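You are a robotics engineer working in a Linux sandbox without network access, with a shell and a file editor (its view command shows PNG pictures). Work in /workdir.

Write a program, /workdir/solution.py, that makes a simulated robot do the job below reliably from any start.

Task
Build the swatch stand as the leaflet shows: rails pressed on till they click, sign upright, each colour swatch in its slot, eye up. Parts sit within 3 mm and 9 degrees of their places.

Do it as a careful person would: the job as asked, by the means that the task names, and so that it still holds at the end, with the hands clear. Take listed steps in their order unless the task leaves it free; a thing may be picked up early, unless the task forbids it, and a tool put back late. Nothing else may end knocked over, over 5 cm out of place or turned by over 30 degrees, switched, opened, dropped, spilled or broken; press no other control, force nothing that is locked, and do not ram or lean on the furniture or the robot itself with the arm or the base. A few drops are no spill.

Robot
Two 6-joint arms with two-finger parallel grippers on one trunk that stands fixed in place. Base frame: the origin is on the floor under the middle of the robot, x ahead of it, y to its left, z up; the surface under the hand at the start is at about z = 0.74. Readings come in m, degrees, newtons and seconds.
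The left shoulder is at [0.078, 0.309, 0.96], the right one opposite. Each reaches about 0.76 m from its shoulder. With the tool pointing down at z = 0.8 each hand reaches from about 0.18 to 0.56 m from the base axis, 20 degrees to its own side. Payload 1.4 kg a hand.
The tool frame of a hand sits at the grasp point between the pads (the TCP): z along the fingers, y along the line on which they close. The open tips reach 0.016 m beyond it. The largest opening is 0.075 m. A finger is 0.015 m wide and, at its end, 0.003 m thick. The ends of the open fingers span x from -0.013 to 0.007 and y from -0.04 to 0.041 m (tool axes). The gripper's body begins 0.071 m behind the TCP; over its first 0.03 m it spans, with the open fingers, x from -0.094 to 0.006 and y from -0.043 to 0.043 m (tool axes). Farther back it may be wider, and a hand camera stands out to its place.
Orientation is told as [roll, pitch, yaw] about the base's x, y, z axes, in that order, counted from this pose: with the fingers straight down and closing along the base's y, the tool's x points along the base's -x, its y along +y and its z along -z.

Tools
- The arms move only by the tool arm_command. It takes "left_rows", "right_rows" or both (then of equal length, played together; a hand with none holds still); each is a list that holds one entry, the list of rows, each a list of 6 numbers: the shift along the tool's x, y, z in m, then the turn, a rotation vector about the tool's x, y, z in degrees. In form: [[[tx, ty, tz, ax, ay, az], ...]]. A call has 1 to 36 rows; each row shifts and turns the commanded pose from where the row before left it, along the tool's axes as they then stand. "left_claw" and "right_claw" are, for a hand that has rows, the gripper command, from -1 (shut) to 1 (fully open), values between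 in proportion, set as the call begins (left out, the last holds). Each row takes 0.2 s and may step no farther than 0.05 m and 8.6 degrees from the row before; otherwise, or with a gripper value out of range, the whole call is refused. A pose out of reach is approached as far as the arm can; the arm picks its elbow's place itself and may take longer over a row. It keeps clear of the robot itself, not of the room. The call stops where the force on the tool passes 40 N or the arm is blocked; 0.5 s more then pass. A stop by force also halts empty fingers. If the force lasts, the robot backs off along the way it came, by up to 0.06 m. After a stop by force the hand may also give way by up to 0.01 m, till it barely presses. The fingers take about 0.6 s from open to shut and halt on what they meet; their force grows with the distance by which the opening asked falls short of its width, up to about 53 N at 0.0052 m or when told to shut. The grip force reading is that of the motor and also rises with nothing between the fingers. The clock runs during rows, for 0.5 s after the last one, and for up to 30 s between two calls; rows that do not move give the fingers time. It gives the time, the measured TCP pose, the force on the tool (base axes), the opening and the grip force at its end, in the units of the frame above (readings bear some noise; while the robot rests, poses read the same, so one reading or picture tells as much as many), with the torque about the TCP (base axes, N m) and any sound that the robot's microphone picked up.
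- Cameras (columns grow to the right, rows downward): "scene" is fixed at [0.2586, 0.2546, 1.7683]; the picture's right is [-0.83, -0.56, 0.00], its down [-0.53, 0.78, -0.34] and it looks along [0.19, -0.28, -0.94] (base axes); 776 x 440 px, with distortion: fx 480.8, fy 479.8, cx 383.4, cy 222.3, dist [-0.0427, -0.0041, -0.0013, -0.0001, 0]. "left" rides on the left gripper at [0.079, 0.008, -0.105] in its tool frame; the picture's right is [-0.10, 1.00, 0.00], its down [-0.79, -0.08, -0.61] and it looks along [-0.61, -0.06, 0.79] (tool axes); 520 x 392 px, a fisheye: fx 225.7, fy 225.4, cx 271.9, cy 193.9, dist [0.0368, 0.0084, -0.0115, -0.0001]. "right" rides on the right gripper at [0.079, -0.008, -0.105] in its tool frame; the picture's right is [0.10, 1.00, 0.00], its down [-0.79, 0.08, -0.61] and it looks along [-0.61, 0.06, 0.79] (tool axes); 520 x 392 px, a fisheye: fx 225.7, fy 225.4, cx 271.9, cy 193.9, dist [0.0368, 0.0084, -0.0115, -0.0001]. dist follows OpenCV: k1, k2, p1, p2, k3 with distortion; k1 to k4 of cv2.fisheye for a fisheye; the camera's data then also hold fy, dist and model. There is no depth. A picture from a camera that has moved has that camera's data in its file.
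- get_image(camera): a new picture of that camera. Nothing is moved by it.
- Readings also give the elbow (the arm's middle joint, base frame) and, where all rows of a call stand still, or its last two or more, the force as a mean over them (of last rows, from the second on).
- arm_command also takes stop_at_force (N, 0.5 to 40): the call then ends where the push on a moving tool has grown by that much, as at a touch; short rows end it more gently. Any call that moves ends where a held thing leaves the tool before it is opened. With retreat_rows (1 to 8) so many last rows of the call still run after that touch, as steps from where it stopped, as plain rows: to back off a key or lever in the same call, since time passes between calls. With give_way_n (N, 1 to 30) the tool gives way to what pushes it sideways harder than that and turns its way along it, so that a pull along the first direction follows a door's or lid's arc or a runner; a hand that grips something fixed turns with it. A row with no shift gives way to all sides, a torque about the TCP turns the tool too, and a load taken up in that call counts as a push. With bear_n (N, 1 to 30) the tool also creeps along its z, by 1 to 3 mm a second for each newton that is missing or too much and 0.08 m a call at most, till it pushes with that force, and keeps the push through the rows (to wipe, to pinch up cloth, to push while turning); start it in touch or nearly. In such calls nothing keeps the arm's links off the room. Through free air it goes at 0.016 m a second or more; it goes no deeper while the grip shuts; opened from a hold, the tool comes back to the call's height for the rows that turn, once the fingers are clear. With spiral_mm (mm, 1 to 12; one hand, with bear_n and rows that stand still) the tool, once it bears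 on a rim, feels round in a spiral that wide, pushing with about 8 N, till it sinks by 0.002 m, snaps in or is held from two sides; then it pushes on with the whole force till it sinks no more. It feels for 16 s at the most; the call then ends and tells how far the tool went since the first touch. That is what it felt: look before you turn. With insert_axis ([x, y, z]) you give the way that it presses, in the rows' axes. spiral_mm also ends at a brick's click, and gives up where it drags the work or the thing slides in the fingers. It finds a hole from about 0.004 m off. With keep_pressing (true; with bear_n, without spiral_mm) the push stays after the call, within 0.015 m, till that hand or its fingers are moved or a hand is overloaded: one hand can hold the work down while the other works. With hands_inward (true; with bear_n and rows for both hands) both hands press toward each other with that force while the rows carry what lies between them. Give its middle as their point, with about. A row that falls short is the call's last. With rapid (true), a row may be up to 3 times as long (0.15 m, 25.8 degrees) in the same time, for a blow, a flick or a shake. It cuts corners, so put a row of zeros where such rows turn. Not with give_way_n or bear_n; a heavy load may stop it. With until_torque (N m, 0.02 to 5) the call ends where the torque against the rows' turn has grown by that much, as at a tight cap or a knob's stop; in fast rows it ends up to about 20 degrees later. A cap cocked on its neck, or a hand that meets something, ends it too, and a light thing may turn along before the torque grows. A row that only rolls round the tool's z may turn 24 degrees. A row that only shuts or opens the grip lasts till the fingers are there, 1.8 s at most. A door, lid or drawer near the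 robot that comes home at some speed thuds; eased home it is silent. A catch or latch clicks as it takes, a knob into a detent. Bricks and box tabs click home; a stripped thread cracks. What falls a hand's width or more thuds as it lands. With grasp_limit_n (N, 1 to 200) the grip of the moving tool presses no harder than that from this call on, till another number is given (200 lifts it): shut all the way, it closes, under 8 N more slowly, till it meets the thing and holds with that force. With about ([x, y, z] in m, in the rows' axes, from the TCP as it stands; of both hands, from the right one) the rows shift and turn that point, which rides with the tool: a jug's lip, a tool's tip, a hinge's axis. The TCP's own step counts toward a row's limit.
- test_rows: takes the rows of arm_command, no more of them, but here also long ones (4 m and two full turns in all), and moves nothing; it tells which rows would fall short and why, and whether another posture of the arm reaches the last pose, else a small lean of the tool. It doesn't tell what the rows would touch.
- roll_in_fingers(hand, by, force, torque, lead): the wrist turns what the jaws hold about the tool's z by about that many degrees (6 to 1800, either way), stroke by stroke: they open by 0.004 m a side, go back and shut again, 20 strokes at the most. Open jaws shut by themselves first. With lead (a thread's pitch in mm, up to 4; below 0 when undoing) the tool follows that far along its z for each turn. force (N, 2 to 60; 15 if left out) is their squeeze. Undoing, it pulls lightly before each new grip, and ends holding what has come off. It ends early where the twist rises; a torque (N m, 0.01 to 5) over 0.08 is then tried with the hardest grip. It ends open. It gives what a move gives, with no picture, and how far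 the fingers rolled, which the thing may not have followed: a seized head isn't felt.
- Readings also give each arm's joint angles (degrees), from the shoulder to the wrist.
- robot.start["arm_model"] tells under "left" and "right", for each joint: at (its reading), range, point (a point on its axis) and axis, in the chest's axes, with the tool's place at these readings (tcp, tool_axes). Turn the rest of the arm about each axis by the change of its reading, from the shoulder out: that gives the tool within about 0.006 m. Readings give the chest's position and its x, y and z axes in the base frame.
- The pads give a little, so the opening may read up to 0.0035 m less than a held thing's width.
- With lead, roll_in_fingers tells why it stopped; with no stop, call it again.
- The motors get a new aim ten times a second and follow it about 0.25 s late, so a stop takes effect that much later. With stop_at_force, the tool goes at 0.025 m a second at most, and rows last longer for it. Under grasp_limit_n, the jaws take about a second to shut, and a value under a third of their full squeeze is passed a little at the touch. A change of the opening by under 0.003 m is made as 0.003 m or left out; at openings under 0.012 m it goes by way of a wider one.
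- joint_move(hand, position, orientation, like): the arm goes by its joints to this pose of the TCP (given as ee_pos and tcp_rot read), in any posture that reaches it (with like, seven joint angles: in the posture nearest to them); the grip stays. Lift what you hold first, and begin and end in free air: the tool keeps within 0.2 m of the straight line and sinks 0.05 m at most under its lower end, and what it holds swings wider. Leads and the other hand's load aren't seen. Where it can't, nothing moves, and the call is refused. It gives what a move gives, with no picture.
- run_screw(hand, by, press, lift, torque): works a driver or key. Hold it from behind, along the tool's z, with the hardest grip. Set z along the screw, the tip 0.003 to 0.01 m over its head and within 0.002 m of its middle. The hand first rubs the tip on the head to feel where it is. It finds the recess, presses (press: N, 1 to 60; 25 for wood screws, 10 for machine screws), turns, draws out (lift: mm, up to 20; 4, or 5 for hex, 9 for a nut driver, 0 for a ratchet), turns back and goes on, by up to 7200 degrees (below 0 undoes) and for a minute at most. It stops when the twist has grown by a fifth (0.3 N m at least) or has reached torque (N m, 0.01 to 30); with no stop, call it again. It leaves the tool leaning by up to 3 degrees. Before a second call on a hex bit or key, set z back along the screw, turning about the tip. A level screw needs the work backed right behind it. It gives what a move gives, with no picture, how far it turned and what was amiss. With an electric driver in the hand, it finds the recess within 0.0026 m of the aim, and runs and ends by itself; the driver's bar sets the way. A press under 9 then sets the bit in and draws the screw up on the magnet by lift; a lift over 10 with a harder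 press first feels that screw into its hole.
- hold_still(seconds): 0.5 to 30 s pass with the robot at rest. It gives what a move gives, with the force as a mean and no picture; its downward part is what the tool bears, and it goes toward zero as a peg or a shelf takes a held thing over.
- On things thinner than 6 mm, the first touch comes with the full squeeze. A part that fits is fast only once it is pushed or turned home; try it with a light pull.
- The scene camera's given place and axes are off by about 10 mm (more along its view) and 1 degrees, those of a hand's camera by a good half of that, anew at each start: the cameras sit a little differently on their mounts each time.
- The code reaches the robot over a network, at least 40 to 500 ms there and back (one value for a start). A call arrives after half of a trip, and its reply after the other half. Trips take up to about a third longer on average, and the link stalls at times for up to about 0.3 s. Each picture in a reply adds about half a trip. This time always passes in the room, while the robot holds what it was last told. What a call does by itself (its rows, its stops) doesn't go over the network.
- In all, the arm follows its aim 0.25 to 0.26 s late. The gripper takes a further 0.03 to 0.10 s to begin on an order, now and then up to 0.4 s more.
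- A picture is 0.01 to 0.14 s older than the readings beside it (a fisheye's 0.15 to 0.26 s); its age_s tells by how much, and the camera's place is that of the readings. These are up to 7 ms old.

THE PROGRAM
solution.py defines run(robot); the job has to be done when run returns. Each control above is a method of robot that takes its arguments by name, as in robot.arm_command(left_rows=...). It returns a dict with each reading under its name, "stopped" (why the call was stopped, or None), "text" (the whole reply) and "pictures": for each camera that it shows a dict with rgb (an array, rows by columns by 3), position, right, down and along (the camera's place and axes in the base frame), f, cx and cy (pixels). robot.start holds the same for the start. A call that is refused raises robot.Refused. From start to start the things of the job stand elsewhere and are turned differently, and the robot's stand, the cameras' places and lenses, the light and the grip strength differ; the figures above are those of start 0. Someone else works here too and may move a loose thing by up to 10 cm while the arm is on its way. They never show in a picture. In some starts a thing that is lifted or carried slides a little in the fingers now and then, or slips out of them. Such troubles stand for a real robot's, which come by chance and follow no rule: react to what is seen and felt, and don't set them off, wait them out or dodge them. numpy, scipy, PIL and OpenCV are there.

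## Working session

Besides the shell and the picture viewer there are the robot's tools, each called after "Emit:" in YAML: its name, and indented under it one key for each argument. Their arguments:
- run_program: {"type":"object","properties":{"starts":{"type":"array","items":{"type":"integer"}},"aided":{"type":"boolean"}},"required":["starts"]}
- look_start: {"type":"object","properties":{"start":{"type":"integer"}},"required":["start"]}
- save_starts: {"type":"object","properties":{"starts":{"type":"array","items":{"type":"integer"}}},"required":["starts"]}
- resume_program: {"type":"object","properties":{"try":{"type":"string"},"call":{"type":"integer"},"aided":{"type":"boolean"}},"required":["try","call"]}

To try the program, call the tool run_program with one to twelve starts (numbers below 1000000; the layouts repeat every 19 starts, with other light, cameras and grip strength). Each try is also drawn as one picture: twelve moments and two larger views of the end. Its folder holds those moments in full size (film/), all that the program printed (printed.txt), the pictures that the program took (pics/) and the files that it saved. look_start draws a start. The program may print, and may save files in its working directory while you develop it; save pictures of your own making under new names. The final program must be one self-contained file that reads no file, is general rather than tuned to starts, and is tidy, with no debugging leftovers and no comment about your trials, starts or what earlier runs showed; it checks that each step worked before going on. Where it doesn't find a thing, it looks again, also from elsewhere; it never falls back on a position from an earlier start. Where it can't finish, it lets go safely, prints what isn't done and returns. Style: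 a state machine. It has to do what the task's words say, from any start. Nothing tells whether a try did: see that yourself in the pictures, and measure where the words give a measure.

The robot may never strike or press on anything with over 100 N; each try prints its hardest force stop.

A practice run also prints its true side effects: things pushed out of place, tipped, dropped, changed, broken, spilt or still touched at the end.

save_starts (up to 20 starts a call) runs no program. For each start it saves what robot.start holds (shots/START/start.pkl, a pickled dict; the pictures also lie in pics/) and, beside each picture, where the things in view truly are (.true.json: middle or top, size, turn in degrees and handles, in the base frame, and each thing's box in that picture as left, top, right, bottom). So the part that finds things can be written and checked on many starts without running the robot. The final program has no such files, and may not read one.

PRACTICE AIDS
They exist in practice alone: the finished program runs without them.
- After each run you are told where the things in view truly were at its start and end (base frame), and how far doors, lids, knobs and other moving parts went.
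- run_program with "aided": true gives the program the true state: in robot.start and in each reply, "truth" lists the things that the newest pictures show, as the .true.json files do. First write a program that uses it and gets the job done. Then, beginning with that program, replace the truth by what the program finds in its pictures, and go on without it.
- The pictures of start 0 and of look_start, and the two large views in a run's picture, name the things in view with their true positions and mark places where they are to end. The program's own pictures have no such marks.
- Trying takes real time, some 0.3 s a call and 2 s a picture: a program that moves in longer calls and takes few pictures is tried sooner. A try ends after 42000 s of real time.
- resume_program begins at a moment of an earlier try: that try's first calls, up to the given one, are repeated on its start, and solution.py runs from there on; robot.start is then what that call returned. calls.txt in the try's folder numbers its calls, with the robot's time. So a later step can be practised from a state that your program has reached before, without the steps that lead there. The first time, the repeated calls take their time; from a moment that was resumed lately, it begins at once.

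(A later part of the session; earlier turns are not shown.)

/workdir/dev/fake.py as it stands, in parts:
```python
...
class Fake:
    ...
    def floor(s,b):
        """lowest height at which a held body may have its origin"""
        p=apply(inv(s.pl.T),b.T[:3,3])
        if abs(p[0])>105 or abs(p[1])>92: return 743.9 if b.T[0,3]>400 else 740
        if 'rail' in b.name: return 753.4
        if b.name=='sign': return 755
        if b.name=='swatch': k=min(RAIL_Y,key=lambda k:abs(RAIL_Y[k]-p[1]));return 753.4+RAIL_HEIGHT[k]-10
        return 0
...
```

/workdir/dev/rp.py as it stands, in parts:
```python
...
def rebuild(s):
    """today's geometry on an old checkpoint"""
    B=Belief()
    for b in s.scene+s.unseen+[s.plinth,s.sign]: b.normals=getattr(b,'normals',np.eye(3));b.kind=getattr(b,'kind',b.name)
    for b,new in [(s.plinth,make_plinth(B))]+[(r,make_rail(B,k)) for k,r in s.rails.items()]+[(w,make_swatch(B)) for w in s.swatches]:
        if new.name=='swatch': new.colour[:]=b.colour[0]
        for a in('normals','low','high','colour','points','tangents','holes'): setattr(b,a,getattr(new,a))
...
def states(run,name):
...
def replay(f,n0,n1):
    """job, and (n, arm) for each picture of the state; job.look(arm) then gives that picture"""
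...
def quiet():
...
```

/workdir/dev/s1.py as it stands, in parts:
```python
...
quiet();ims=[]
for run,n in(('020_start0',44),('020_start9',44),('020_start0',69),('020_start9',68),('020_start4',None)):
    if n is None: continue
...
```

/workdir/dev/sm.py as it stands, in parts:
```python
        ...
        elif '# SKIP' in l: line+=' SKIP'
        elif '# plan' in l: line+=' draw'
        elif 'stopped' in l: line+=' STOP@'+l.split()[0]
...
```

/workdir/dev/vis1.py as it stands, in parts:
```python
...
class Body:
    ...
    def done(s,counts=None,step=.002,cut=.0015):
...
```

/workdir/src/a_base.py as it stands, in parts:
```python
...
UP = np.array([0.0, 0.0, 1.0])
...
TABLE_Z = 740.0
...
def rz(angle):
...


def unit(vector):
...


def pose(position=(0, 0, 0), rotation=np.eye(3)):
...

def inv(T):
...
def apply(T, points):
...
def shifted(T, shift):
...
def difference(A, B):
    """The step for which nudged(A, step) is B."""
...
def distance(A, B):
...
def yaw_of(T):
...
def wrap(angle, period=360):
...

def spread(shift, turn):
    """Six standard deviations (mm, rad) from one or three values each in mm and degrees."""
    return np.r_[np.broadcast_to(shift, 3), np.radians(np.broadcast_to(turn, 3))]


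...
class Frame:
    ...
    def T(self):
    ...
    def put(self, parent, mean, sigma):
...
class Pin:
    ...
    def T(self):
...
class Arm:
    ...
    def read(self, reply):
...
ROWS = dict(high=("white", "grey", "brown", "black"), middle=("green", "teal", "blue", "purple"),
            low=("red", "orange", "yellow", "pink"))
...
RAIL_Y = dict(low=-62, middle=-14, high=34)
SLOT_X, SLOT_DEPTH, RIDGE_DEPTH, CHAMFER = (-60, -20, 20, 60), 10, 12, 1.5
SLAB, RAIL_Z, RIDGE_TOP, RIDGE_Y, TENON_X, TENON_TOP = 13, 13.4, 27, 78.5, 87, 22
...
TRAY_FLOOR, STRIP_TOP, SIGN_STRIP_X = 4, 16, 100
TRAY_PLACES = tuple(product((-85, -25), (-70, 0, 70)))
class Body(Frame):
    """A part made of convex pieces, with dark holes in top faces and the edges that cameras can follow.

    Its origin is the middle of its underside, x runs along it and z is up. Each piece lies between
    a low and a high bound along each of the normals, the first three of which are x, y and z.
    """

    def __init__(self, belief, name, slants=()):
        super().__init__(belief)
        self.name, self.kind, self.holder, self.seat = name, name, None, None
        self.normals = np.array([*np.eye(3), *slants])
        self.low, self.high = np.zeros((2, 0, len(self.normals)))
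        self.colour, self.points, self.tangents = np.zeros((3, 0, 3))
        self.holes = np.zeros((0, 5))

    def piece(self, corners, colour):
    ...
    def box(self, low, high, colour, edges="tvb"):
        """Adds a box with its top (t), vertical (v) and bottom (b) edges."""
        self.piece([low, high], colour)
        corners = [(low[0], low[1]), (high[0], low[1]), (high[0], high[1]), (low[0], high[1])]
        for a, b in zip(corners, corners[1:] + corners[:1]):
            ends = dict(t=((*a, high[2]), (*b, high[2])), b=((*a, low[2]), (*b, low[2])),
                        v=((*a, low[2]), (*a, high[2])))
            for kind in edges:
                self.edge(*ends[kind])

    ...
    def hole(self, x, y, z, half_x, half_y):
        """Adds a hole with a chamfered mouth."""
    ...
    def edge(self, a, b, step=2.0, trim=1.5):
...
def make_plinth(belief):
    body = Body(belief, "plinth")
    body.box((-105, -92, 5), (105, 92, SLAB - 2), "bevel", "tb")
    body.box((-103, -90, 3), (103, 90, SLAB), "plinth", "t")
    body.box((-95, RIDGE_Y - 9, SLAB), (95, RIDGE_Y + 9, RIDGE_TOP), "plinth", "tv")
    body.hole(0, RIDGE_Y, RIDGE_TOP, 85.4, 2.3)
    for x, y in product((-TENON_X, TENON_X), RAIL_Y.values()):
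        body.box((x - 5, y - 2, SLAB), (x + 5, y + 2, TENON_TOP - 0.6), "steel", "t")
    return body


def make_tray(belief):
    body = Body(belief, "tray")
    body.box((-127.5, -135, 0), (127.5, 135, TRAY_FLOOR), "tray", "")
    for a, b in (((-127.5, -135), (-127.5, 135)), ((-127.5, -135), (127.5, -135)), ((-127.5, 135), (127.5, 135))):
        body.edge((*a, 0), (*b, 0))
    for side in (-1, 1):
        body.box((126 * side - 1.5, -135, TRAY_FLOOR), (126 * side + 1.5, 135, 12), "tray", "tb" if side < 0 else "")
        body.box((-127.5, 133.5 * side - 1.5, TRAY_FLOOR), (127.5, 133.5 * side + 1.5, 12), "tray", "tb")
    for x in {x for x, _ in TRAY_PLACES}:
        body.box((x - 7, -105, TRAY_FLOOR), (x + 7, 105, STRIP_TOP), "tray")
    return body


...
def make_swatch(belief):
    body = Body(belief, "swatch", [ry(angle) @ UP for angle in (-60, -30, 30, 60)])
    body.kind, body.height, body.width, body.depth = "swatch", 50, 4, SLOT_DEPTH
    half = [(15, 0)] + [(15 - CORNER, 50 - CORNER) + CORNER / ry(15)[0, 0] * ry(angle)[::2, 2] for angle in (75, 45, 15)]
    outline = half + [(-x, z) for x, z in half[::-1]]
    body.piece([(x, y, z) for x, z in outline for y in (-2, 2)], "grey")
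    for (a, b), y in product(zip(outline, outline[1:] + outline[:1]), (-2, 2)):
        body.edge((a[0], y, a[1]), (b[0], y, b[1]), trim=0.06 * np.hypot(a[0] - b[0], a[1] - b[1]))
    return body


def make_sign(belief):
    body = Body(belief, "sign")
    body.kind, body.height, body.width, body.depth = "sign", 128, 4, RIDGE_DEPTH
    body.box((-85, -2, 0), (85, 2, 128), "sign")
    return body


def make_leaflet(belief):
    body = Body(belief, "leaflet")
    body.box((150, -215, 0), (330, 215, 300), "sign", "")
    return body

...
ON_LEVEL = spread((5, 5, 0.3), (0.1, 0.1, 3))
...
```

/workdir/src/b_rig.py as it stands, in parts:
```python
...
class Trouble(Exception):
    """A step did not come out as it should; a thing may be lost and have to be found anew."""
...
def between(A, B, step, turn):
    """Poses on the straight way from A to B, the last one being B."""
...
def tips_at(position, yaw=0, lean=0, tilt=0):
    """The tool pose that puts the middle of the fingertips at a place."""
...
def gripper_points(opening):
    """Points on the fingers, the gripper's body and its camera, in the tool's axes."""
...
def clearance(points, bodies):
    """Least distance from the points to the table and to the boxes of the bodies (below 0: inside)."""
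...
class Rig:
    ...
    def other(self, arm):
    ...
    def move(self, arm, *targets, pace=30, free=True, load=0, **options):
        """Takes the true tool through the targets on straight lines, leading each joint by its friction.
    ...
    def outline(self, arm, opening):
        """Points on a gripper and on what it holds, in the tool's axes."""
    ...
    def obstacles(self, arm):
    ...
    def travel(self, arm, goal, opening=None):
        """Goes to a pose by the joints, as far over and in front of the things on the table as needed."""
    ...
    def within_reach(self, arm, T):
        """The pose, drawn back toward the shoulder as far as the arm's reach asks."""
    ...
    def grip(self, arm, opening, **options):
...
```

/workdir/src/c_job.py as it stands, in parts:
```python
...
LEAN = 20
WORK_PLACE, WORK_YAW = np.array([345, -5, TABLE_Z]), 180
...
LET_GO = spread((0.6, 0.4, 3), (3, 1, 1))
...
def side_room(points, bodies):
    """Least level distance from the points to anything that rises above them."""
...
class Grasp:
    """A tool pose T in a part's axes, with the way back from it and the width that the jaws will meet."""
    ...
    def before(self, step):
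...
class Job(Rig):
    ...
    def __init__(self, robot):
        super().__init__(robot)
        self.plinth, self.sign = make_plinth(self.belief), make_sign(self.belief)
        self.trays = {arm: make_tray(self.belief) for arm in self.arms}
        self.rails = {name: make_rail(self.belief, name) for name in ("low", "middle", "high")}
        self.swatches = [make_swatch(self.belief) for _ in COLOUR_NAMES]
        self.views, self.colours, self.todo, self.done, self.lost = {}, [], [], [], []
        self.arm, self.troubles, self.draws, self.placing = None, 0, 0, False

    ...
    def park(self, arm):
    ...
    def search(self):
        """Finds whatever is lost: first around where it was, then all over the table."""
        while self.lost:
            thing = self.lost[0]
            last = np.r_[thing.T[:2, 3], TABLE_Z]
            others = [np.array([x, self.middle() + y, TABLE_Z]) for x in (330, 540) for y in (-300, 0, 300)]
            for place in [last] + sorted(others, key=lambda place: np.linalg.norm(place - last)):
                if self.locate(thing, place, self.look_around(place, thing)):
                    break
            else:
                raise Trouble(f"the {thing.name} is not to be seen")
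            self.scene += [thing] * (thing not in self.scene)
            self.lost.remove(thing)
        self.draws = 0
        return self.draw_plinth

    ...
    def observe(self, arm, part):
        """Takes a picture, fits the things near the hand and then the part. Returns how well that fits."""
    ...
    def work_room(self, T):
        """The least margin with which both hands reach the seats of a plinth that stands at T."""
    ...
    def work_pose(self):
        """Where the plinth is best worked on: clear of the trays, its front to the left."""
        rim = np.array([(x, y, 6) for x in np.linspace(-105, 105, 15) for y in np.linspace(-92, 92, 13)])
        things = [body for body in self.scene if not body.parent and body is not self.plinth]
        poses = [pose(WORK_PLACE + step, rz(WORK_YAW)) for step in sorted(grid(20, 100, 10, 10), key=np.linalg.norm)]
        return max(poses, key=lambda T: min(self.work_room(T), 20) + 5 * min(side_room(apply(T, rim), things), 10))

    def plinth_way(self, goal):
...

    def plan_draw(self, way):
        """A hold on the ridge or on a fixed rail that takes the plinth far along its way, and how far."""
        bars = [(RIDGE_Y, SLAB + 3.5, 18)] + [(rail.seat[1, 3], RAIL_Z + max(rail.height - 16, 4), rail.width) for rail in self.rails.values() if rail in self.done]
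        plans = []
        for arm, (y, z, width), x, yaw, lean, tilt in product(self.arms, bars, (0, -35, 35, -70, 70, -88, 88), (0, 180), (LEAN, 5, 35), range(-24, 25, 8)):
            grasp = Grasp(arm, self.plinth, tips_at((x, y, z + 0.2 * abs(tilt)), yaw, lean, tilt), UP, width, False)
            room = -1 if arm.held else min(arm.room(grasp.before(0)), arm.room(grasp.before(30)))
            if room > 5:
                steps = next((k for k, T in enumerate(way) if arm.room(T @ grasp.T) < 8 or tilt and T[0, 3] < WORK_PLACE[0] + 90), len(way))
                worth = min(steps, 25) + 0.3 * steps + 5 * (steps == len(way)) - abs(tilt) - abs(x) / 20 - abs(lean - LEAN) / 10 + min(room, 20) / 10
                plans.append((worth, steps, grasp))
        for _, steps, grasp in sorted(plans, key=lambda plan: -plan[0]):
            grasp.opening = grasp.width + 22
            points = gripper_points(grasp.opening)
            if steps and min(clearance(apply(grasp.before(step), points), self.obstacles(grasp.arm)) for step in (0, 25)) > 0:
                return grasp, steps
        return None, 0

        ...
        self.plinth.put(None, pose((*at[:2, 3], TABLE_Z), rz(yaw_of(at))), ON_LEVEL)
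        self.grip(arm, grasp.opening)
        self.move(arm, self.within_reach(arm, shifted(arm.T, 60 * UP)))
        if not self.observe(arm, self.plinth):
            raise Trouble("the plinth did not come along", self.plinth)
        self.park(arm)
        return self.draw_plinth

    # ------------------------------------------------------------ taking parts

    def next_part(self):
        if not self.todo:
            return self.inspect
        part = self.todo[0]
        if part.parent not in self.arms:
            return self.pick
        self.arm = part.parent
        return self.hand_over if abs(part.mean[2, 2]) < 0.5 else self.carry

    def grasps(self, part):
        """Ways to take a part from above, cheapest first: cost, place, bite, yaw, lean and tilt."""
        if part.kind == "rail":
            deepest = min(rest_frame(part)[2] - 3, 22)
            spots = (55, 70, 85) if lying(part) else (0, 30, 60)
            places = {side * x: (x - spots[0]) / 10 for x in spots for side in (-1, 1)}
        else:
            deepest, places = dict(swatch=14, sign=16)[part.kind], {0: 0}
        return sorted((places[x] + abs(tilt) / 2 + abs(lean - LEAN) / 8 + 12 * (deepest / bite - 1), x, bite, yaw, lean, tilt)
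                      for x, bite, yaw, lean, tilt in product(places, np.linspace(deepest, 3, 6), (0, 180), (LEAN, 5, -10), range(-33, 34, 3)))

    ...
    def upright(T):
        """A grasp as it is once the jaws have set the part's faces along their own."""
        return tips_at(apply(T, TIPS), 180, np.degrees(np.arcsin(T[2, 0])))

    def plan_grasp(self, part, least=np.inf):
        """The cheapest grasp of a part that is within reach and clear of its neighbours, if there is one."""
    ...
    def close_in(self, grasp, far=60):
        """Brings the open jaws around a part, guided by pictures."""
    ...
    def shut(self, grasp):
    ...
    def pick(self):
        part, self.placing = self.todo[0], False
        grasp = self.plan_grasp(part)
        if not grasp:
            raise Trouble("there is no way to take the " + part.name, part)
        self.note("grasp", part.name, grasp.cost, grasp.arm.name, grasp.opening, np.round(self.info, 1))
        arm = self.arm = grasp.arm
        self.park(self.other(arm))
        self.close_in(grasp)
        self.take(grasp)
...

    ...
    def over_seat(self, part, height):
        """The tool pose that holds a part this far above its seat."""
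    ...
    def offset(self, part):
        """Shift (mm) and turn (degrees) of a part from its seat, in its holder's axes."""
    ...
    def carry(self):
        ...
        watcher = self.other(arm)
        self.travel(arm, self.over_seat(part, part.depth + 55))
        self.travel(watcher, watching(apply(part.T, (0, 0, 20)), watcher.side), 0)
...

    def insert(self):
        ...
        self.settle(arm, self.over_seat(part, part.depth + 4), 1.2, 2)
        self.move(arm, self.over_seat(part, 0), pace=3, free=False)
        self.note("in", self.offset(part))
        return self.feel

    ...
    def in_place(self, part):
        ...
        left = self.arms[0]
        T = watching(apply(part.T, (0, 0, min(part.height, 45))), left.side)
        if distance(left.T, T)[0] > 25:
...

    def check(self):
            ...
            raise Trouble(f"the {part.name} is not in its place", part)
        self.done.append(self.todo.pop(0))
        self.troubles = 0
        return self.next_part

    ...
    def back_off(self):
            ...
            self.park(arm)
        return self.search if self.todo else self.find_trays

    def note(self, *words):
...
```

View /workdir/v/a.png

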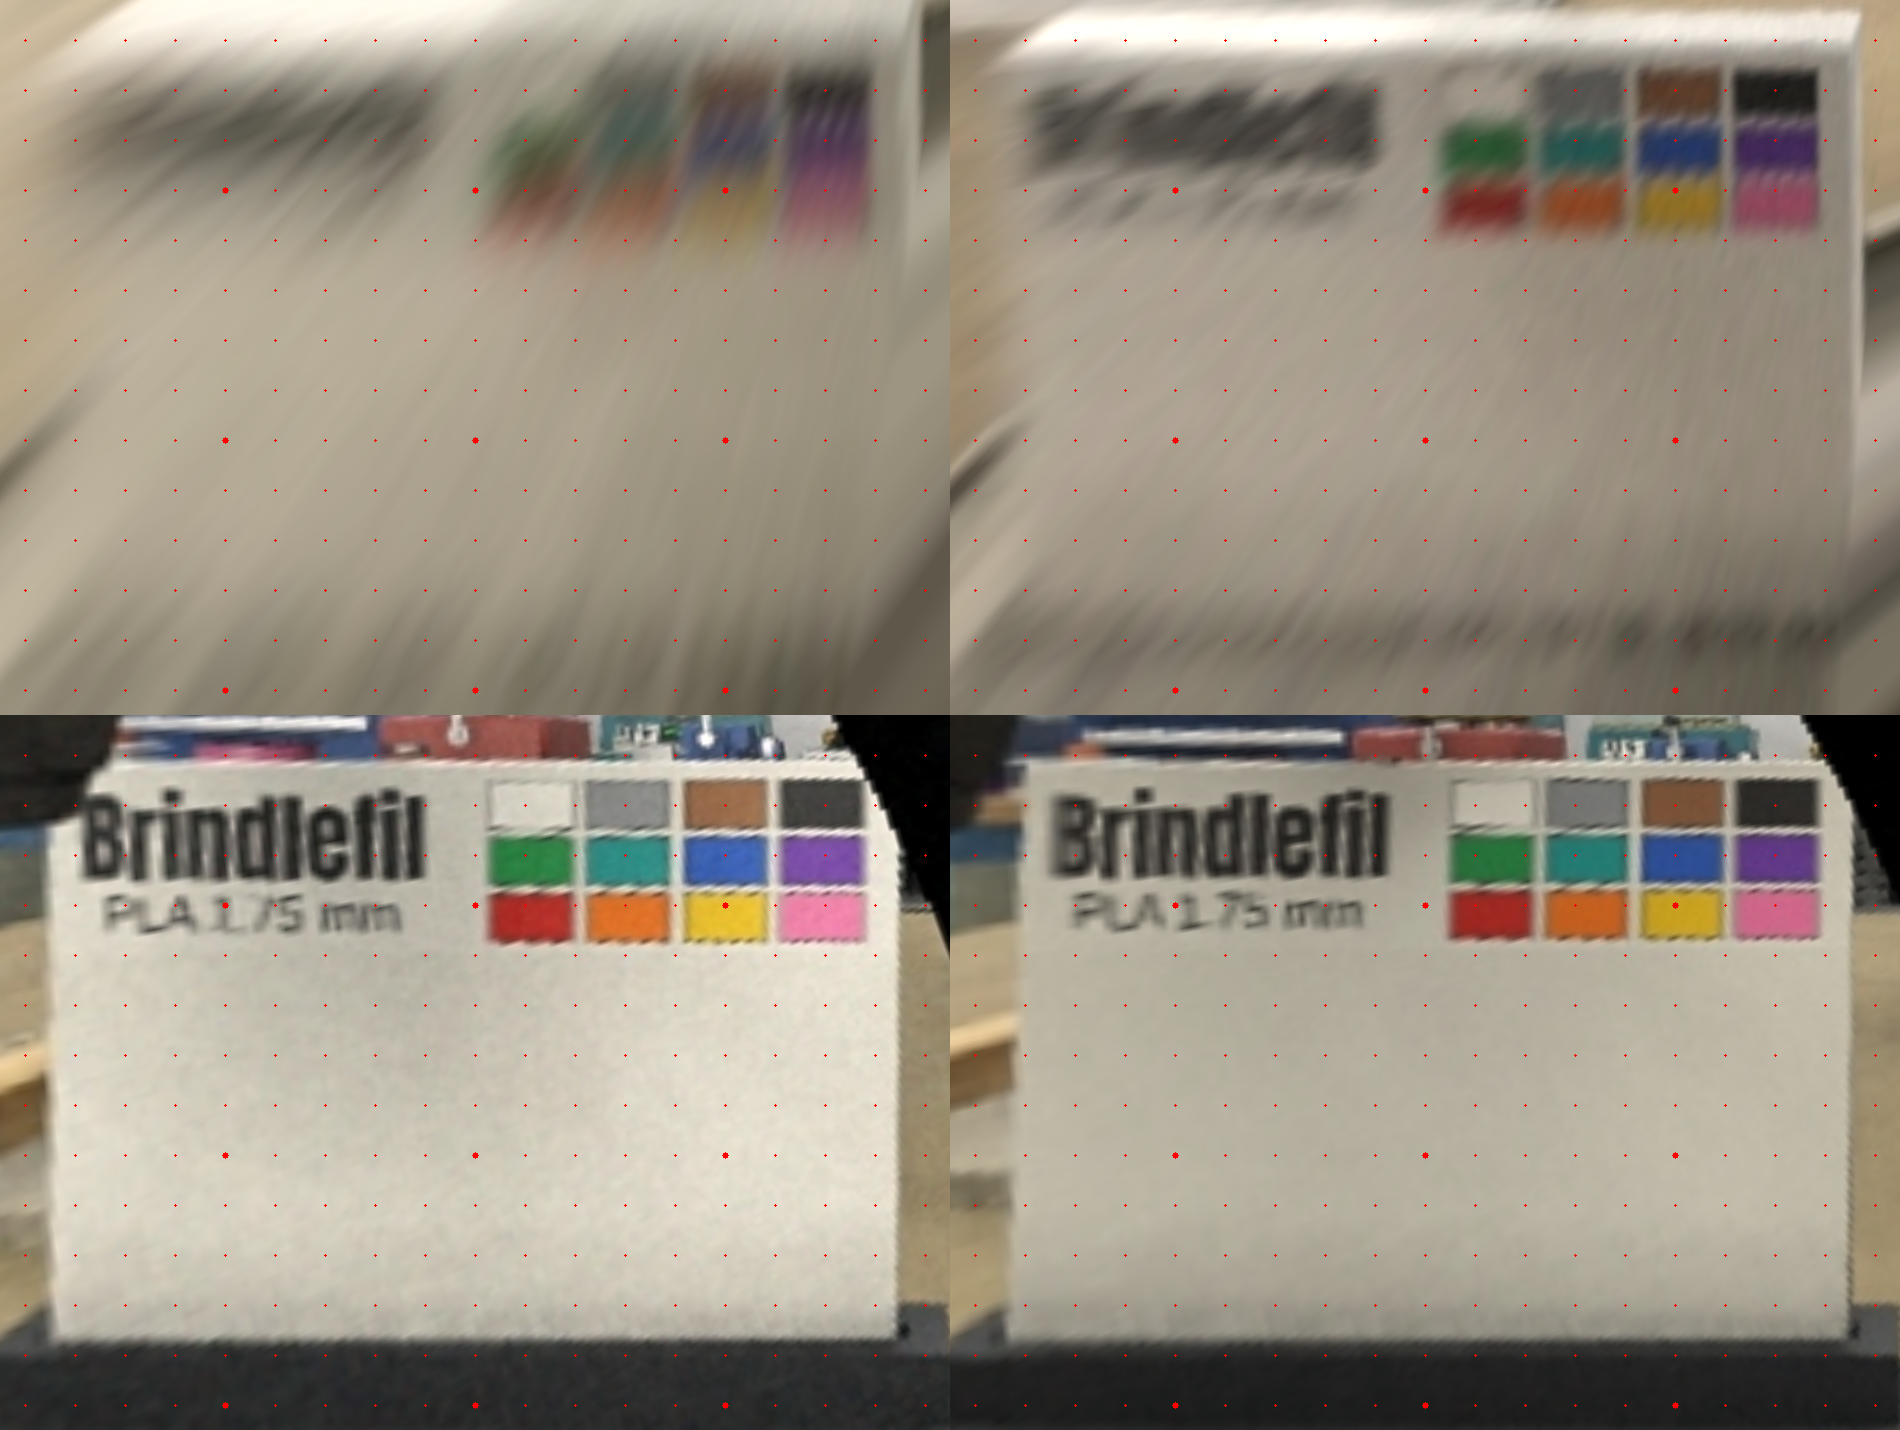

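```bash
cd /workdir; sed -n 421,490p runs/fake_start13/say.txt | cut -c1-170
```

```text
  # grasp green swatch 3.95 right 20 [  0.  14. 180. -10.   0.   8.]
   227 l to [330. 340. 930.] err [-0.1  0.4  0.4] [-0.1  0.1  0.1] F [-0. -0. -0.] op 0.0
   228 r to [ 444.6 -130.9  853.4] err [ 0.2 -0.8 -0.6] [ 0.1  0.2 -0.1] F [ 0. -0. -0.] op 20.0
   see 229 tray+ 0.99 OK 739 d [ 0.5  1.  -0.1] [ 0.2 -0.1  0. ]
   see 229 green swatch 0.84 OK 16 d [0.1 0.  0. ] [ 0.  -0.2 -0.2]
   230 r to [ 444.4 -130.9  818.4] err [-0.3  0.8 -0.8] [-0.  -0.1 -0. ] F [ 0. -0. -0.] op 20.0
   see 231 tray+ 0.98 OK 747 d [0.4 0.6 0.1] [ 0.1 -0.1  0. ]
   see 231 plinth+ 0.81 OK 329 d [ 0.5 -0.5 -0.2] [-0.  -0.   0.1]
   see 231 green swatch 0.86 OK 19 d [ 0.  0. -0.] [-0.  -0.1  0.1]
   232 r to [ 444.4 -130.9  793.5] err [ 0.   0.6 -0.4] [ 0.  -0.1  0.2] F [ 0. -0. -0.] op 20.0
   see 233 tray+ 0.98 OK 737 d [0.4 0.4 0.1] [ 0.1 -0.1  0. ]
   see 233 plinth+ 0.68 OK 244 d [-0.1 -0.  -0.2] [-0. -0.  0.]
   see 233 green swatch 0.88 OK 31 d [-0.1 -0.   0. ] [0.  0.1 0.2]
   234 r play  [ 444.1 -130.6  793.1] F [0.4, -0.4, -0.2] op 4.0  
   235 r to [ 444.1 -130.6  811.1] err [0.8 0.9 2. ] [ 0.1 -0.2  0.1] F [ 0. -0. -0.] op 4.0
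   236 r to [ 444.1 -130.6  858.1] err [0.3 0.8 2.1] [ 0.1 -0.2  0.1] F [ 0. -0. -0.] op 4.0
== 236 next_part t 235.0 cpu 64.33
== 236 carry t 235.0 cpu 64.33
   !! unreachable [405.8 -39.7 870.3] (array([36.8, 62.8, 35.8, 88.5,  0.2, -0.4]), np.float64(-0.4959208663712076))
   !! unreachable [402.4 -33.  871.1] (array([37.2, 63.9, 33.6, 89.7,  0.8, -4.3]), np.float64(-1.743335733820885))
   !! unreachable [399.  -26.3 871.9] (array([37.5, 65. , 31.4, 91. ,  1.5, -8.2]), np.float64(-2.9907506012706335))
   !! unreachable [395.6 -19.7 872.7] (array([ 37.9,  66. ,  29.2,  92.2,   2.1, -12.2]), np.float64(-4.238165468720467))
   !! unreachable [392.2 -13.  873.5] (array([ 38.2,  67.1,  27. ,  93.5,   2.7, -16.1]), np.float64(-5.485580336170301))
   !! unreachable [388.7  -6.5 874.2] (array([ 38.6,  68.1,  24.8,  94.7,   3.3, -20. ]), np.float64(-6.732995203619922))
   !! unreachable [385.3  -0.  875. ] (array([ 38.9,  69.2,  22.6,  96. ,   3.9, -24. ]), np.float64(-7.980410071069656))
   !! unreachable [381.8   6.3 875.8] (array([ 39.3,  70.3,  20.4,  97.2,   4.5, -27.9]), np.float64(-9.227824938519362))
   !! unreachable [378.4  12.6 876.5] (array([ 39.6,  71.3,  18.2,  98.5,   5.1, -31.8]), np.float64(-10.475239805968897))
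   !! unreachable [375.   18.8 877.2] (array([ 39.9,  72.4,  16. ,  99.7,   5.7, -35.8]), np.float64(-11.722654673418745))
   !! unreachable [400.5  49.3 889.2] (array([ 40.3,  73.5,  13.8, 101. ,   6.3, -39.7]), np.float64(-39.54745771182024))
   237 r to [400.5  49.3 889.2] err [  1.1   2.4 -20.1] [ 6.6 -7.5 -0.1] F [ 0. -0. -0.] op 4.0
   238 l to [424.7 210.8 863.1] err [-0.5 -0.7 -0.7] [ 0.   0.  -0.2] F [-0. -0. -0.] op 0.0
   see 239 plinth+ 0.95 OK 887 d [-0.8  0.2 -0.3] [ 0.   0.1 -0.1]
   see 239 green swatch 0.92 OK 37 d [ 0.2 -0.2  0. ] [-0.1 -0.   0. ]
   see 240 plinth+ 0.9 OK 1136 d [-0.  -0.1 -0.1] [-0.1 -0.  -0.1]
   see 240 green swatch 0.88 OK 23 d [-0.1 -0.1 -0.1] [ 0.1  0.  -0.1]
   !! unreachable [400.5  49.2 849.3] (array([ 40.3,  77.5,  13.8,  97. ,   6.3, -39.6]), np.float64(-29.72570969863648))
   241 r to [400.5  49.2 849.3] err [ -3.8  -3.5 -13.2] [ 3.8 -4.7  0.2] F [ 0. -0. -0.] op 4.0
   see 242 plinth+ 0.95 OK 876 d [-0. -0. -0.] [-0.  0. -0.]
   see 242 green swatch 0.9 OK 29 d [-0.1  0.6 -0.2] [ 0.1  0.1 -0. ]
   see 243 plinth+ 0.9 OK 1300 d [-0.1  0.7  0. ] [ 0.1  0.  -0. ]
   see 243 green swatch 0.8 OK 13 d [-0.  0. -0.] [ 0.  0. -0.]
== 243 insert t 240.0 cpu 66.83
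   !! unreachable [400.3  49.1 838.7] (array([ 40.3,  78.6,  13.8,  95.9,   6.3, -39.6]), np.float64(-27.38838102057116))
   244 r to [400.3  49.1 838.7] err [ -6.   -4.1 -11. ] [ 3.3 -3.7 -0.1] F [ 0. -0. -0.] op 4.0
   see 245 plinth+ 0.89 OK 1340 d [ 0.  0. -0.] [-0. -0.  0.]
   see 245 green swatch 0.7 OK 10 d [-0.  0. -0.] [ 0.  0. -0.]
  # off [ 2.8  1.2  2.7 -3.3  3.7 -0.2]
   !! unreachable [400.4  49.1 838.7] (array([ 40.3,  78.6,  13.8,  95.9,   6.3, -39.6]), np.float64(-27.43940937734658))
   246 r to [400.4  49.1 838.7] err [ -5.5  -5.  -11.3] [ 3.1 -3.9  0.2] F [ 0. -0. -0.] op 4.0
   !! unreachable [400.4  49.1 838.7] (array([ 40.3,  78.6,  13.8,  95.9,   6.3, -39.6]), np.float64(-27.43940937734658))
   247 r to [400.4  49.1 838.7] err [ -6.   -4.2 -11.1] [ 3.3 -3.7 -0.1] F [ 0. -0. -0.] op 4.0
   !! unreachable [400.3  49.  824.7] (array([ 40.3,  80. ,  13.8,  94.5,   6.3, -39.6]), np.float64(-24.73125798770411))
   248 r to [400.3  49.  824.7] err [-8.5 -6.5 -8.7] [ 2.3 -2.6 -0.1] F [ 0. -0. -0.] op 4.0
  # in [ 6.2  4.4 -8.9 -2.3  2.6 -0.1]
== 248 feel t 247.0 cpu 67.51
== 248 release t 247.0 cpu 67.51
   !! unreachable [391.8  42.5 824.9] (array([ 40.3,  79.1,  13.8,  91.9,   6.3, -39.8]), np.float64(-3.8711764386449374))
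   249 r to [391.8  42.5 824.9] err [ 1.4  1.8 -1.7] [ 0.6 -0.6 -0. ] F [ 0. -0. -0.] op 4.0
  # let go [ 4.2  2.2 -1.7 -2.9  3.3 -0.2]
   250 r play  [393.2  44.3 823.2] F [0.4, -0.4, -0.2] op 18.0  
   !! unreachable [393.2  44.3 868.2] (array([ 40.4,  74.4,  13.8,  95.7,   6.4, -39.8]), np.float64(-9.628539233795323))
   251 r to [393.2  44.3 868.2] err [ 7.3  6.9 -5. ] [ 3.2 -3.7 -0. ] F [ 0. -0. -0.] op 18.0
== 251 check t 250.0 cpu 67.52
   see 252 plinth+ 0.95 OK 866 d [-0. -0. -0.] [-0.  0. -0.]
   see 252 green swatch 0.88 OK 31 d [-4.2 -0.4  0.1] [ 7.  -3.1 -0.2]
  # left 0.88 [ 3.5  0.4  0.1 -7.   3.1 -0.3]
  # TROUBLE the green swatch is not in its place
== 252 back_off t 250.0 cpu 68.1
   253 l to [330. 340. 930.] err [-0.2  1.1  1.3] [ 0.2 -0.1  0.2] F [-0. -0. -0.] op 0.0
   254 r to [ 330. -340.  930.] err [-0.3 -1.4 -0.4] [-0.2 -0.  -0. ] F [ 0. -0. -0.] op 18.0
```

```bash
cd /workdir; grep -h "# plan" runs/020*/say.txt runs/fake_start13/say.txt runs/fake_start4/say.txt | cut -c1-150; grep -n "not between" -B12 runs/020_start4/say.txt | cut -c1-150 | head -40; cat dev/w1.py
```

```text
  # plan right 17 17 [ 2.  78.5 30.7] [-0.3  0.  -0.9] [345.  -5.] 24.81 -42.77
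  # plan left 55 55 [ 2.  78.5 30.7] [-0.3  0.  -0.9] [325.  -5.] 28.82 -242.23
  # plan right 21 21 [ 2.  78.5 30.7] [-0.3  0.  -0.9] [345.  -5.] 22.17 -75.34
  # plan right 27 27 [ 2.  78.5 30.7] [-0.3  0.  -0.9] [335.  -5.] 27.81 -131.09
  # plan left 27 27 [ 2.  78.5 30.7] [-0.3  0.  -0.9] [335.  35.] 15.03 -130.31
  # plan left 51 51 [ 2.  78.5 30.7] [-0.3  0.  -0.9] [335.  35.] 14.77 -242.4
  # plan left 5 5 [ 2.  34.  59.6] [-0.3  0.  -0.9] [325.  -5.] 28.68 19.25
  # plan left 5 5 [  2.  -62.   31.6] [-0.3  0.  -0.9] [325.  -5.] 28.66 19.58
83-   56 r play  [ 656.9 -205.   889.9] F [-2.5, -0.3, 0.1] op 28.1  
84-   see 57 tray+ 0.92 OK 483 d [-0.6 -1.6 -0.7] [-0.1  0.1 -0.1]
85-   see 57 sign 0.85 OK 184 d [ 0.  -0.1 -0. ] [-0.1 -0.  -0.1]
86-   58 r to [ 654.9 -205.7  890.8] err [ 1.5 -1.2 -2.7] [ 0.1  0.1 -0.5] F [ 4.  0. -0.] op 28.1
87-   59 r to [ 665.  -205.8  868. ] err [ 0.2 -2.6  2.5] [-0.2 -0.5 -0. ] F [-4. -0. -1.] op 28.1
88-   61 r play  [ 665.2 -208.4  870.4] F [-3.6, -0.8, -0.3] op 28.1  
89-   see 62 tray+ 0.86 OK 434 d [-0.6 -0.9  0. ] [-0.1  0.1 -0.1]
90-   see 62 sign 0.76 OK 171 d [-0.3  0.3 -0.6] [-0.  0. -0.]
91-   63 r to [ 664.7 -206.   867.9] err [-1.7 -1.4 -1. ] [-0.   0.4 -0.2] F [-3. -1.  0.] op 28.1
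92-   64 r to [ 664.7 -206.   867.9] err [ 0.2  2.  -5.2] [0.4 0.2 0.3] F [ 3.  0. -1.] op 28.1
93-   65 r play  [ 662.5 -204.   863.9] F [3.9, 0.5, 3.4] op 10.9  
94-   66 r play  [ 661.3 -204.4  865.5] F [2.1, 0.2, 0.4] op 27.7  
95:  # TROUBLE the sign is not between the fingers
from rp import *
quiet();ims=[]
for run in sys.argv[2:]:
  for f,n0,n1 in states(run,sys.argv[1]):
    s,g=replay(f,n0,n1);part=s.todo[0]
    if part.kind!='swatch': continue
    line=f'{run[4:]} {n0} {part.name[:5]:6}{s.arm.name[0]}'
    for n,arm in g:
        A=part.mean;v0=[];lk=s.look
        s.look=lambda a:(v0.append(Job.look(s,a)),v0[-1])[1]
        q=s.observe(arm,part);del s.look
        if sys.argv[1]=='check': line+=f' {q:.2f} {s.offset(part).round(1)}'
        elif arm is not s.arm: d=difference(A,part.mean);R=s.arm.T[:3,:3];line+=f' | {q:.2f} {(R@d[:3]).round(1)} {np.degrees(d[4]):.1f}'
        if arm is not s.arm or sys.argv[1]=='check': ims.append(around(v0[0],part,38,2.6,f'{n} {q:.2f}',s.scene))
    print(line)
cv2.imwrite('/workdir/v/a.png',montage(ims[:60],10))
```

```bash
cd /workdir; cp -r src v/src_020; python3 - <<'E'
import re
def sub(f,a,b,c=1):
    s=open(f).read();assert s.count(a)>=1,(f,a);assert c!=1 or s.count(a)==1,(a,s.count(a));open(f,'w').write(s.replace(a,b))
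A,B,C='src/a_base.py','src/b_rig.py','src/c_job.py'
sub(A,"(-60, -20, 20, 60), 10, 12, 1.5","(-60, -20, 20, 60), 10, 14, 1.5")
sub(A,'''    body.box((-85, -2, 0), (85, 2, 128), "sign")
''','''    body.box((-85, -2, 0), (85, 2, 128), "sign")
    for z, names in zip((119.7, 108.5, 97.2), ROWS.values()):
        for x, name in zip((11, 30.5, 50, 69.5), names):
            corners = [(x + i * 8.5, -2.02, z + j * 5) for i, j in ((-1, -1), (1, -1), (1, 1), (-1, 1))]
            body.piece([*corners, (x, 0, z)], name)
            for a, b in ring(corners):
                body.edge(a, b, step=4)
''')
sub(A,'''def spread(shift, turn):''','''def ring(corners):
    """Each corner of a closed outline with the next one."""
    return zip(corners, corners[1:] + corners[:1])


def spread(shift, turn):''')
s=open(A).read();s=s.replace("in zip(corners, corners[1:] + corners[:1]):","in ring(corners):").replace("zip(outline, outline[1:] + outline[:1])","ring(outline)");open(A,'w').write(s)
sub(A,'''        self.holes = np.zeros((0, 5))
''','''        self.holes, self.bars = np.zeros((0, 5)), []
''')
sub(A,'''    a low and a high bound along each of the normals, the first three of which are x, y and z.
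''','''    a low and a high bound along each of the normals, the first three of which are x, y and z.
    Its bars (a frame at the fingertips' height, and a width) are what it can be slid by.
''')
sub(A,'''    body.hole(0, RIDGE_Y, RIDGE_TOP, 85.4, 2.3)
''','''    body.hole(0, RIDGE_Y, RIDGE_TOP, 85.4, 2.3)
    body.bars.append((pose((0, RIDGE_Y, SLAB + 3.5)), 18))
''')
sub(A,'''        body.box((x - 7, -105, TRAY_FLOOR), (x + 7, 105, STRIP_TOP), "tray")
''','''        body.box((x - 7, -105, TRAY_FLOOR), (x + 7, 105, STRIP_TOP), "tray")
        body.bars.append((pose((x, 0, TRAY_FLOOR + 3.5), rz(90)), 14))
''')
sub(A,"for x in {x for x, _ in TRAY_PLACES}:","for x in sorted({x for x, _ in TRAY_PLACES}):")
s=open(C).read()
a=s.index("    def plan_draw(self, way):");b=s.index("    # ------------------------------------------------------------ taking parts")
s=s[:a]+'''    def plan_slide(self, body, way):
        """A hold on one of its bars that takes a body far along its way, and how far."""
        plans, free = [], [arm for arm in self.arms if not arm.held]
        for arm, (bar, width), x, yaw, lean, tilt in product(free, body.bars, (0, -35, 35, -70, 70, -88, 88), (0, 180), (LEAN, 5, 35), range(-24, 25, 8)):
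            grasp = Grasp(arm, body, bar @ tips_at((x, 0, 0.2 * abs(tilt)), yaw, lean, tilt), UP, width, False)
            room = min(arm.room(grasp.before(0)), arm.room(grasp.before(30)))
            if room > 5:
                steps = next((k for k, T in enumerate(way) if arm.room(T @ grasp.T) < 8 or tilt and T[0, 3] < WORK_PLACE[0] + 90), len(way))
                worth = min(steps, 25) + 0.3 * steps + 5 * (steps == len(way)) - abs(tilt) - abs(x) / 20 - abs(lean - LEAN) / 10 + min(room, 20) / 10
                plans.append((worth, steps, grasp))
        for _, steps, grasp in sorted(plans, key=lambda plan: -plan[0]):
            grasp.opening = grasp.width + 22
            points = gripper_points(grasp.opening)
            if steps and min(clearance(apply(grasp.before(step), points), self.obstacles(grasp.arm)) for step in (0, 25)) > 0:
                return grasp, steps
        raise Trouble(f"there is no way to slide the {body.name}", body)

    def slide(self, body, way):
        """Slides the plinth or a tray over the table, as far along a way as one hold allows."""
        grasp, steps = self.plan_slide(body, way)
        self.note("plan", body.name, grasp.arm.name, steps, len(way), grasp.T[:3, 3], grasp.T[:3, 2], way[-1][:2, 3])
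        arm, across = grasp.arm, unit(grasp.T[:3, 1] * (1, 1, 0))
        self.park(self.other(arm))
        self.close_in(grasp, 85)
        self.shut(grasp)
        held = inv(body.T) @ arm.T
        held = shifted(held, across * (across @ (grasp.T - held)[:3, 3]))
        self.move(arm, *[shifted(T @ held, UP) for T in way[:steps]], pace=15, free=False)
        at = arm.T @ inv(held)
        body.put(None, pose((*at[:2, 3], TABLE_Z), rz(yaw_of(at))), ON_LEVEL)
        self.grip(arm, grasp.opening)
        self.move(arm, self.within_reach(arm, shifted(arm.T, 60 * UP)))
        if not self.observe(arm, body):
            raise Trouble(f"the {body.name} did not come along", body)

    def draw_plinth(self):
        """Slides and turns the plinth until both hands can work on it."""
        goal, turn = self.work_pose(), abs(wrap(WORK_YAW - yaw_of(self.plinth.T)))
        self.note("room", self.work_room(goal), self.work_room(self.plinth.T), turn)
        if turn < 8 and self.work_room(self.plinth.T) > min(self.work_room(goal) - 8, 15) - 2 * self.slides:
            return self.next_part
        self.count_slide()
        self.slide(self.plinth, self.plinth_way(goal))
        for arm in self.arms:
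            self.park(arm)
        return self.draw_plinth

    def count_slide(self):
        self.slides += 1
        if self.slides > 16:
            raise Trouble("sliding does not bring things within reach")

    def draw_tray(self):
        """Slides a tray nearer, until the next part can be drawn straight up out of its slot."""
        part = self.todo[0]
        tray, start = part.parent, part.parent.mean
        rim = np.array([(x, y, 6) for x in np.linspace(-127, 127, 13) for y in (-135, 135)])
        for length, bearing in product(range(10, 200, 10), (0, -15, 15, -30, 30)):
            step = -rz(bearing)[:, 0]
            tray.mean = shifted(start, length * step)
            if side_room(apply(tray.T, rim), [self.plinth]) > 0 and self.plan_grasp(part, 1.5 + length / 50):
                break
        else:
            tray.mean = start
            raise Trouble("there is no way to take the " + part.name, part)
        tray.mean = start
        self.homes.setdefault(tray, start)
        self.count_slide()
        self.slide(tray, between(start, shifted(start, (length + 10) * step), 10, 3))
        return self.pick

    def return_trays(self):
        """Slides the trays that were drawn nearer back to where they stood."""
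        for tray, home in self.homes.items():
            if distance(tray.T, home)[0] > 20:
                self.count_slide()
                self.slide(tray, between(tray.T, home, 10, 3))
                return self.return_trays
        return self.inspect

'''+s[b:]
open(C,'w').write(s)
sub(C,"self.arm, self.troubles, self.draws, self.placing = None, 0, 0, False","self.arm, self.troubles, self.slides, self.placing, self.homes = None, 0, 0, False, {}")
sub(C,"        self.draws = 0\n        return self.draw_plinth","        return self.draw_plinth")
sub(C,'''clear of the trays, its front to the left."""
        rim = np.array([(x, y, 6) for x in np.linspace(-105, 105, 15) for y''','''between the trays, its front to the left."""
        rim = np.array([(x, y, 6) for x in np.linspace(-210, 105, 22) for y''')
sub(C,"        if not self.todo:\n            return self.inspect","        if not self.todo:\n            return self.return_trays")
sub(C,"np.degrees(np.arcsin(T[2, 0])))","-np.degrees(np.arcsin(T[2, 0])))")
sub(C,'''            deepest, places = dict(swatch=14, sign=16)[part.kind], {0: 0}
''','''            deepest, places = dict(swatch=14, sign=16)[part.kind], {0: 0}
        tilts = (-3, 0, 3) if part.parent else range(-33, 34, 3)
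''')
sub(C,"(LEAN, 5, -10), range(-33, 34, 3)))","(LEAN, 5, -10), tilts))")
sub(C,'''        grasp = self.plan_grasp(part)
        if not grasp:
''','''        in_tray = part.parent in self.trays.values()
        grasp = self.plan_grasp(part, 8 if in_tray else np.inf)
        if not grasp and in_tray:
            return self.draw_tray
        if not grasp:
''')
sub(C,"self.travel(arm, self.over_seat(part, part.depth + 55))","self.travel(arm, self.within_reach(arm, self.over_seat(part, part.depth + 55)))")
sub(C,'''1.2, 2)
        self.move(arm, self.over_seat(part, 0), pace=3''','''1.2, 2)
        if distance(arm.T, self.over_seat(part, part.depth + 4))[0] > 6:
            raise Trouble(f"the {part.name} cannot be brought over its seat")
        self.move(arm, self.over_seat(part, 0), pace=3''')
sub(C,"(0, 0, min(part.height, 45))","(0, 0, part.height - 5)")
sub(C,'''        self.done.append(self.todo.pop(0))
''','''        if part.kind == "rail":
            self.plinth.bars.append((shifted(part.seat, max(part.height - 16, 4) * UP), part.width))
        self.done.append(self.todo.pop(0))
''')
sub(C,"return self.search if self.todo else self.find_trays","return self.search if self.todo or self.done else self.find_trays")
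sub('dev/rp.py',"for b,new in [(s.plinth,make_plinth(B))]","for b,new in [(s.plinth,make_plinth(B)),(s.sign,make_sign(B))]")
sub('dev/sm.py',"line+=' draw'","line+=' draw-'+l.split()[2][0]")
sub('dev/fake.py',"if b.name=='sign': return 755","if b.name=='sign': return 753")
E
cat > dev/s2.py <<'E'
from rp import *
quiet();ims=[]
for run in('020_start0','020_start4','020_start6','020_start9'):
  for st in('check','inspect','carry'):
    for f,n0,n1 in states(run,st):
        s,g=replay(f,n0,n1);p=s.sign;p.seat=pose((0,RIDGE_Y,13))
        if st!='carry': p.put(s.plinth,p.seat,LET_GO)
        for n,arm in g:
            A=p.mean;q=s.observe(arm,p);print(run,st,n,arm.name,round(q,2),s.offset(p),difference(A,p.mean)[:3])
E
cd dev; python3 s2.py
```

```text
020_start0 check 69 left 0.66 [-0.68  0.09  0.82 -0.33  0.24 -0.13] [-0.68  0.09  0.82]
020_start0 check 104 left 0.83 [-0.68  0.09  0.26  2.59  0.    0.03] [-0.68  0.09  0.26]
020_start0 check 140 left 0.66 [-1.07  0.13  0.76 -0.38  0.21 -0.21] [-1.07  0.13  0.76]
020_start0 inspect 106 left 0.84 [-0.71  0.09  0.19  2.48  0.03  0.09] [-0.71  0.09  0.19]
020_start0 carry 57 left 0.74 [-1.08 -3.4  73.31 -0.53  0.14  0.4 ] [ 0.29  0.   -0.18]
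020_start0 carry 58 right 0.94 [-1.03 -2.88 73.14  0.03  0.07  0.39] [-0.42 -0.34  0.5 ]
020_start0 carry 60 left 0.75 [-1.   -0.91 30.44  0.32  0.15 -0.1 ] [ 0.02  0.04 -0.12]
020_start0 carry 61 right 0.96 [-0.96 -1.3  30.56  0.21  0.11 -0.2 ] [-0.04  0.13 -0.13]
020_start0 carry 91 left 0.74 [-2.89 -0.12 68.78 -0.38  0.73  0.54] [-0.5  -0.    2.14]
020_start0 carry 92 right 0.96 [-2.76 -0.41 68.9  -0.06  0.76  0.41] [ 0.03 -0.05 -0.08]
020_start0 carry 94 left 0.75 [-0.28  1.33 27.21  0.08 -0.16  0.03] [-0.09  0.02  0.2 ]
020_start0 carry 95 right 0.96 [-0.17  1.35 27.2   0.19 -0.17 -0.01] [ 0.2  -0.31 -0.13]
020_start0 carry 128 left 0.73 [-0.59  0.86 69.33 -0.23  0.4   0.42] [-0.33 -0.    0.22]
020_start0 carry 129 right 0.95 [-0.49  0.48 69.48  0.02  0.42  0.29] [-0.29  0.1  -0.49]
020_start0 carry 131 left 0.74 [ 0.83  1.62 30.36  0.17 -0.08  0.1 ] [-0.01  0.02  0.15]
020_start0 carry 132 right 0.95 [ 0.93  1.55 30.38  0.24 -0.09  0.04] [ 0.22 -0.29 -0.09]
020_start4 check 120 left 0.64 [ 0.09  0.08  0.15 -0.57 -0.02 -0.11] [0.09 0.08 0.15]
020_start4 check 156 left 0.64 [-0.13  0.07  0.16 -0.53 -0.06 -0.35] [-0.13  0.07  0.16]
020_start4 inspect 122 left 0.66 [ 0.23  0.07  0.01 -0.63 -0.09 -0.06] [0.23 0.07 0.01]
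020_start4 carry 106 left 0.75 [-7.74 -0.3  69.85 -0.4   2.34  0.17] [-0.77 -0.02  0.5 ]
020_start4 carry 107 right 0.9 [-7.72 -0.95 70.08 -0.75  2.27 -0.16] [ 0.33  0.05 -0.6 ]
020_start4 carry 109 left 0.82 [-1.3  -1.95 29.18  0.17  0.33 -0.18] [-0.75  0.01  0.58]
020_start4 carry 110 right 0.91 [-1.28 -2.79 29.56  0.07  0.29 -0.34] [ 0.14  0.   -0.32]
020_start4 carry 144 left 0.72 [-2.42  0.5  70.11 -0.13  0.65  0.3 ] [-0.94 -0.    0.17]
020_start4 carry 145 right 0.93 [-2.29 -0.59 70.54 -0.05  0.69  0.04] [-0.59 -0.18 -0.79]
020_start4 carry 147 left 0.82 [ 1.52  0.28 29.63  0.06  0.23  0.3 ] [-0.31  0.02  0.44]
020_start4 carry 148 right 0.93 [ 1.61 -0.46 29.94 -0.05  0.21  0.09] [-0.07  0.03 -0.3 ]
020_start6 check 75 left 0.74 [-0.62  0.11  0.97 -0.23  0.46 -0.29] [-0.62  0.11  0.97]
020_start6 check 112 left 0.75 [-0.57  0.09  0.83 -0.48  0.47 -0.12] [-0.57  0.09  0.83]
020_start6 carry 60 left 0.68 [ 7.57  2.24 66.64  0.46 -1.54  0.38] [ 0.61 -0.01  0.07]
020_start6 carry 61 right 0.96 [ 7.82  1.67 66.86  0.24 -1.32  0.27] [ 1.31 -0.1  -1.34]
020_start6 carry 63 left 0.67 [ 0.79 -0.95 30.34 -0.82 -0.35 -1.31] [-0.07 -0.02  0.05]
020_start6 carry 64 right 0.95 [ 0.89 -1.47 30.53 -0.96 -0.32 -1.4 ] [ 0.21  0.01 -0.49]
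020_start6 carry 98 left 0.73 [ 0.04  2.36 67.67  0.47  0.22  0.12] [-0.45 -0.02  0.65]
020_start6 carry 99 right 0.96 [ 0.24  1.89 67.83  0.25  0.26 -0.26] [-0.05  0.22 -0.66]
020_start6 carry 101 left 0.67 [-3.72  0.8  30.98 -0.6   0.16  0.29] [-0.82  0.03  0.43]
020_start6 carry 102 right 0.95 [-3.61  0.25 31.13 -0.72  0.16  0.14] [-0.49 -0.08 -0.4 ]
020_start9 check 68 left 0.77 [-0.25  0.12  0.29 -3.35 -0.03  0.05] [-0.25  0.12  0.29]
020_start9 check 108 left 0.77 [-0.32  0.1  -0.4  -1.81 -0.01  0.25] [-0.32  0.1  -0.4 ]
020_start9 carry 56 left 0.77 [-4.63 -6.48 71.36 -1.6   1.82  0.18] [ 0.24 -0.01 -0.32]
020_start9 carry 57 right 0.92 [-4.73 -6.82 71.55 -1.18  1.72  0.15] [-1.24 -0.14 -0.73]
020_start9 carry 59 left 0.82 [-2.49 -3.81 29.51 -0.66  0.43  0.15] [0.   0.   0.02]
020_start9 carry 60 right 0.92 [-2.43 -4.34 29.74 -0.8   0.31  0.07] [-0.04  0.04 -0.57]
020_start9 carry 91 left 0.76 [-3.    0.64 70.48 -0.1   0.97  0.68] [-1.35 -0.05  0.32]
020_start9 carry 92 right 0.93 [-2.88 -0.14 70.77 -0.28  1.    0.51] [ 0.07 -0.04 -0.48]
020_start9 carry 94 left 0.79 [ 1.65 -3.31 31.13 -2.68 -0.22 -0.53] [-0.83  0.01  0.43]
020_start9 carry 95 right 0.92 [ 1.73 -3.14 31.05 -2.63 -0.24 -0.44] [-0.15 -0.16 -0.22]
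```

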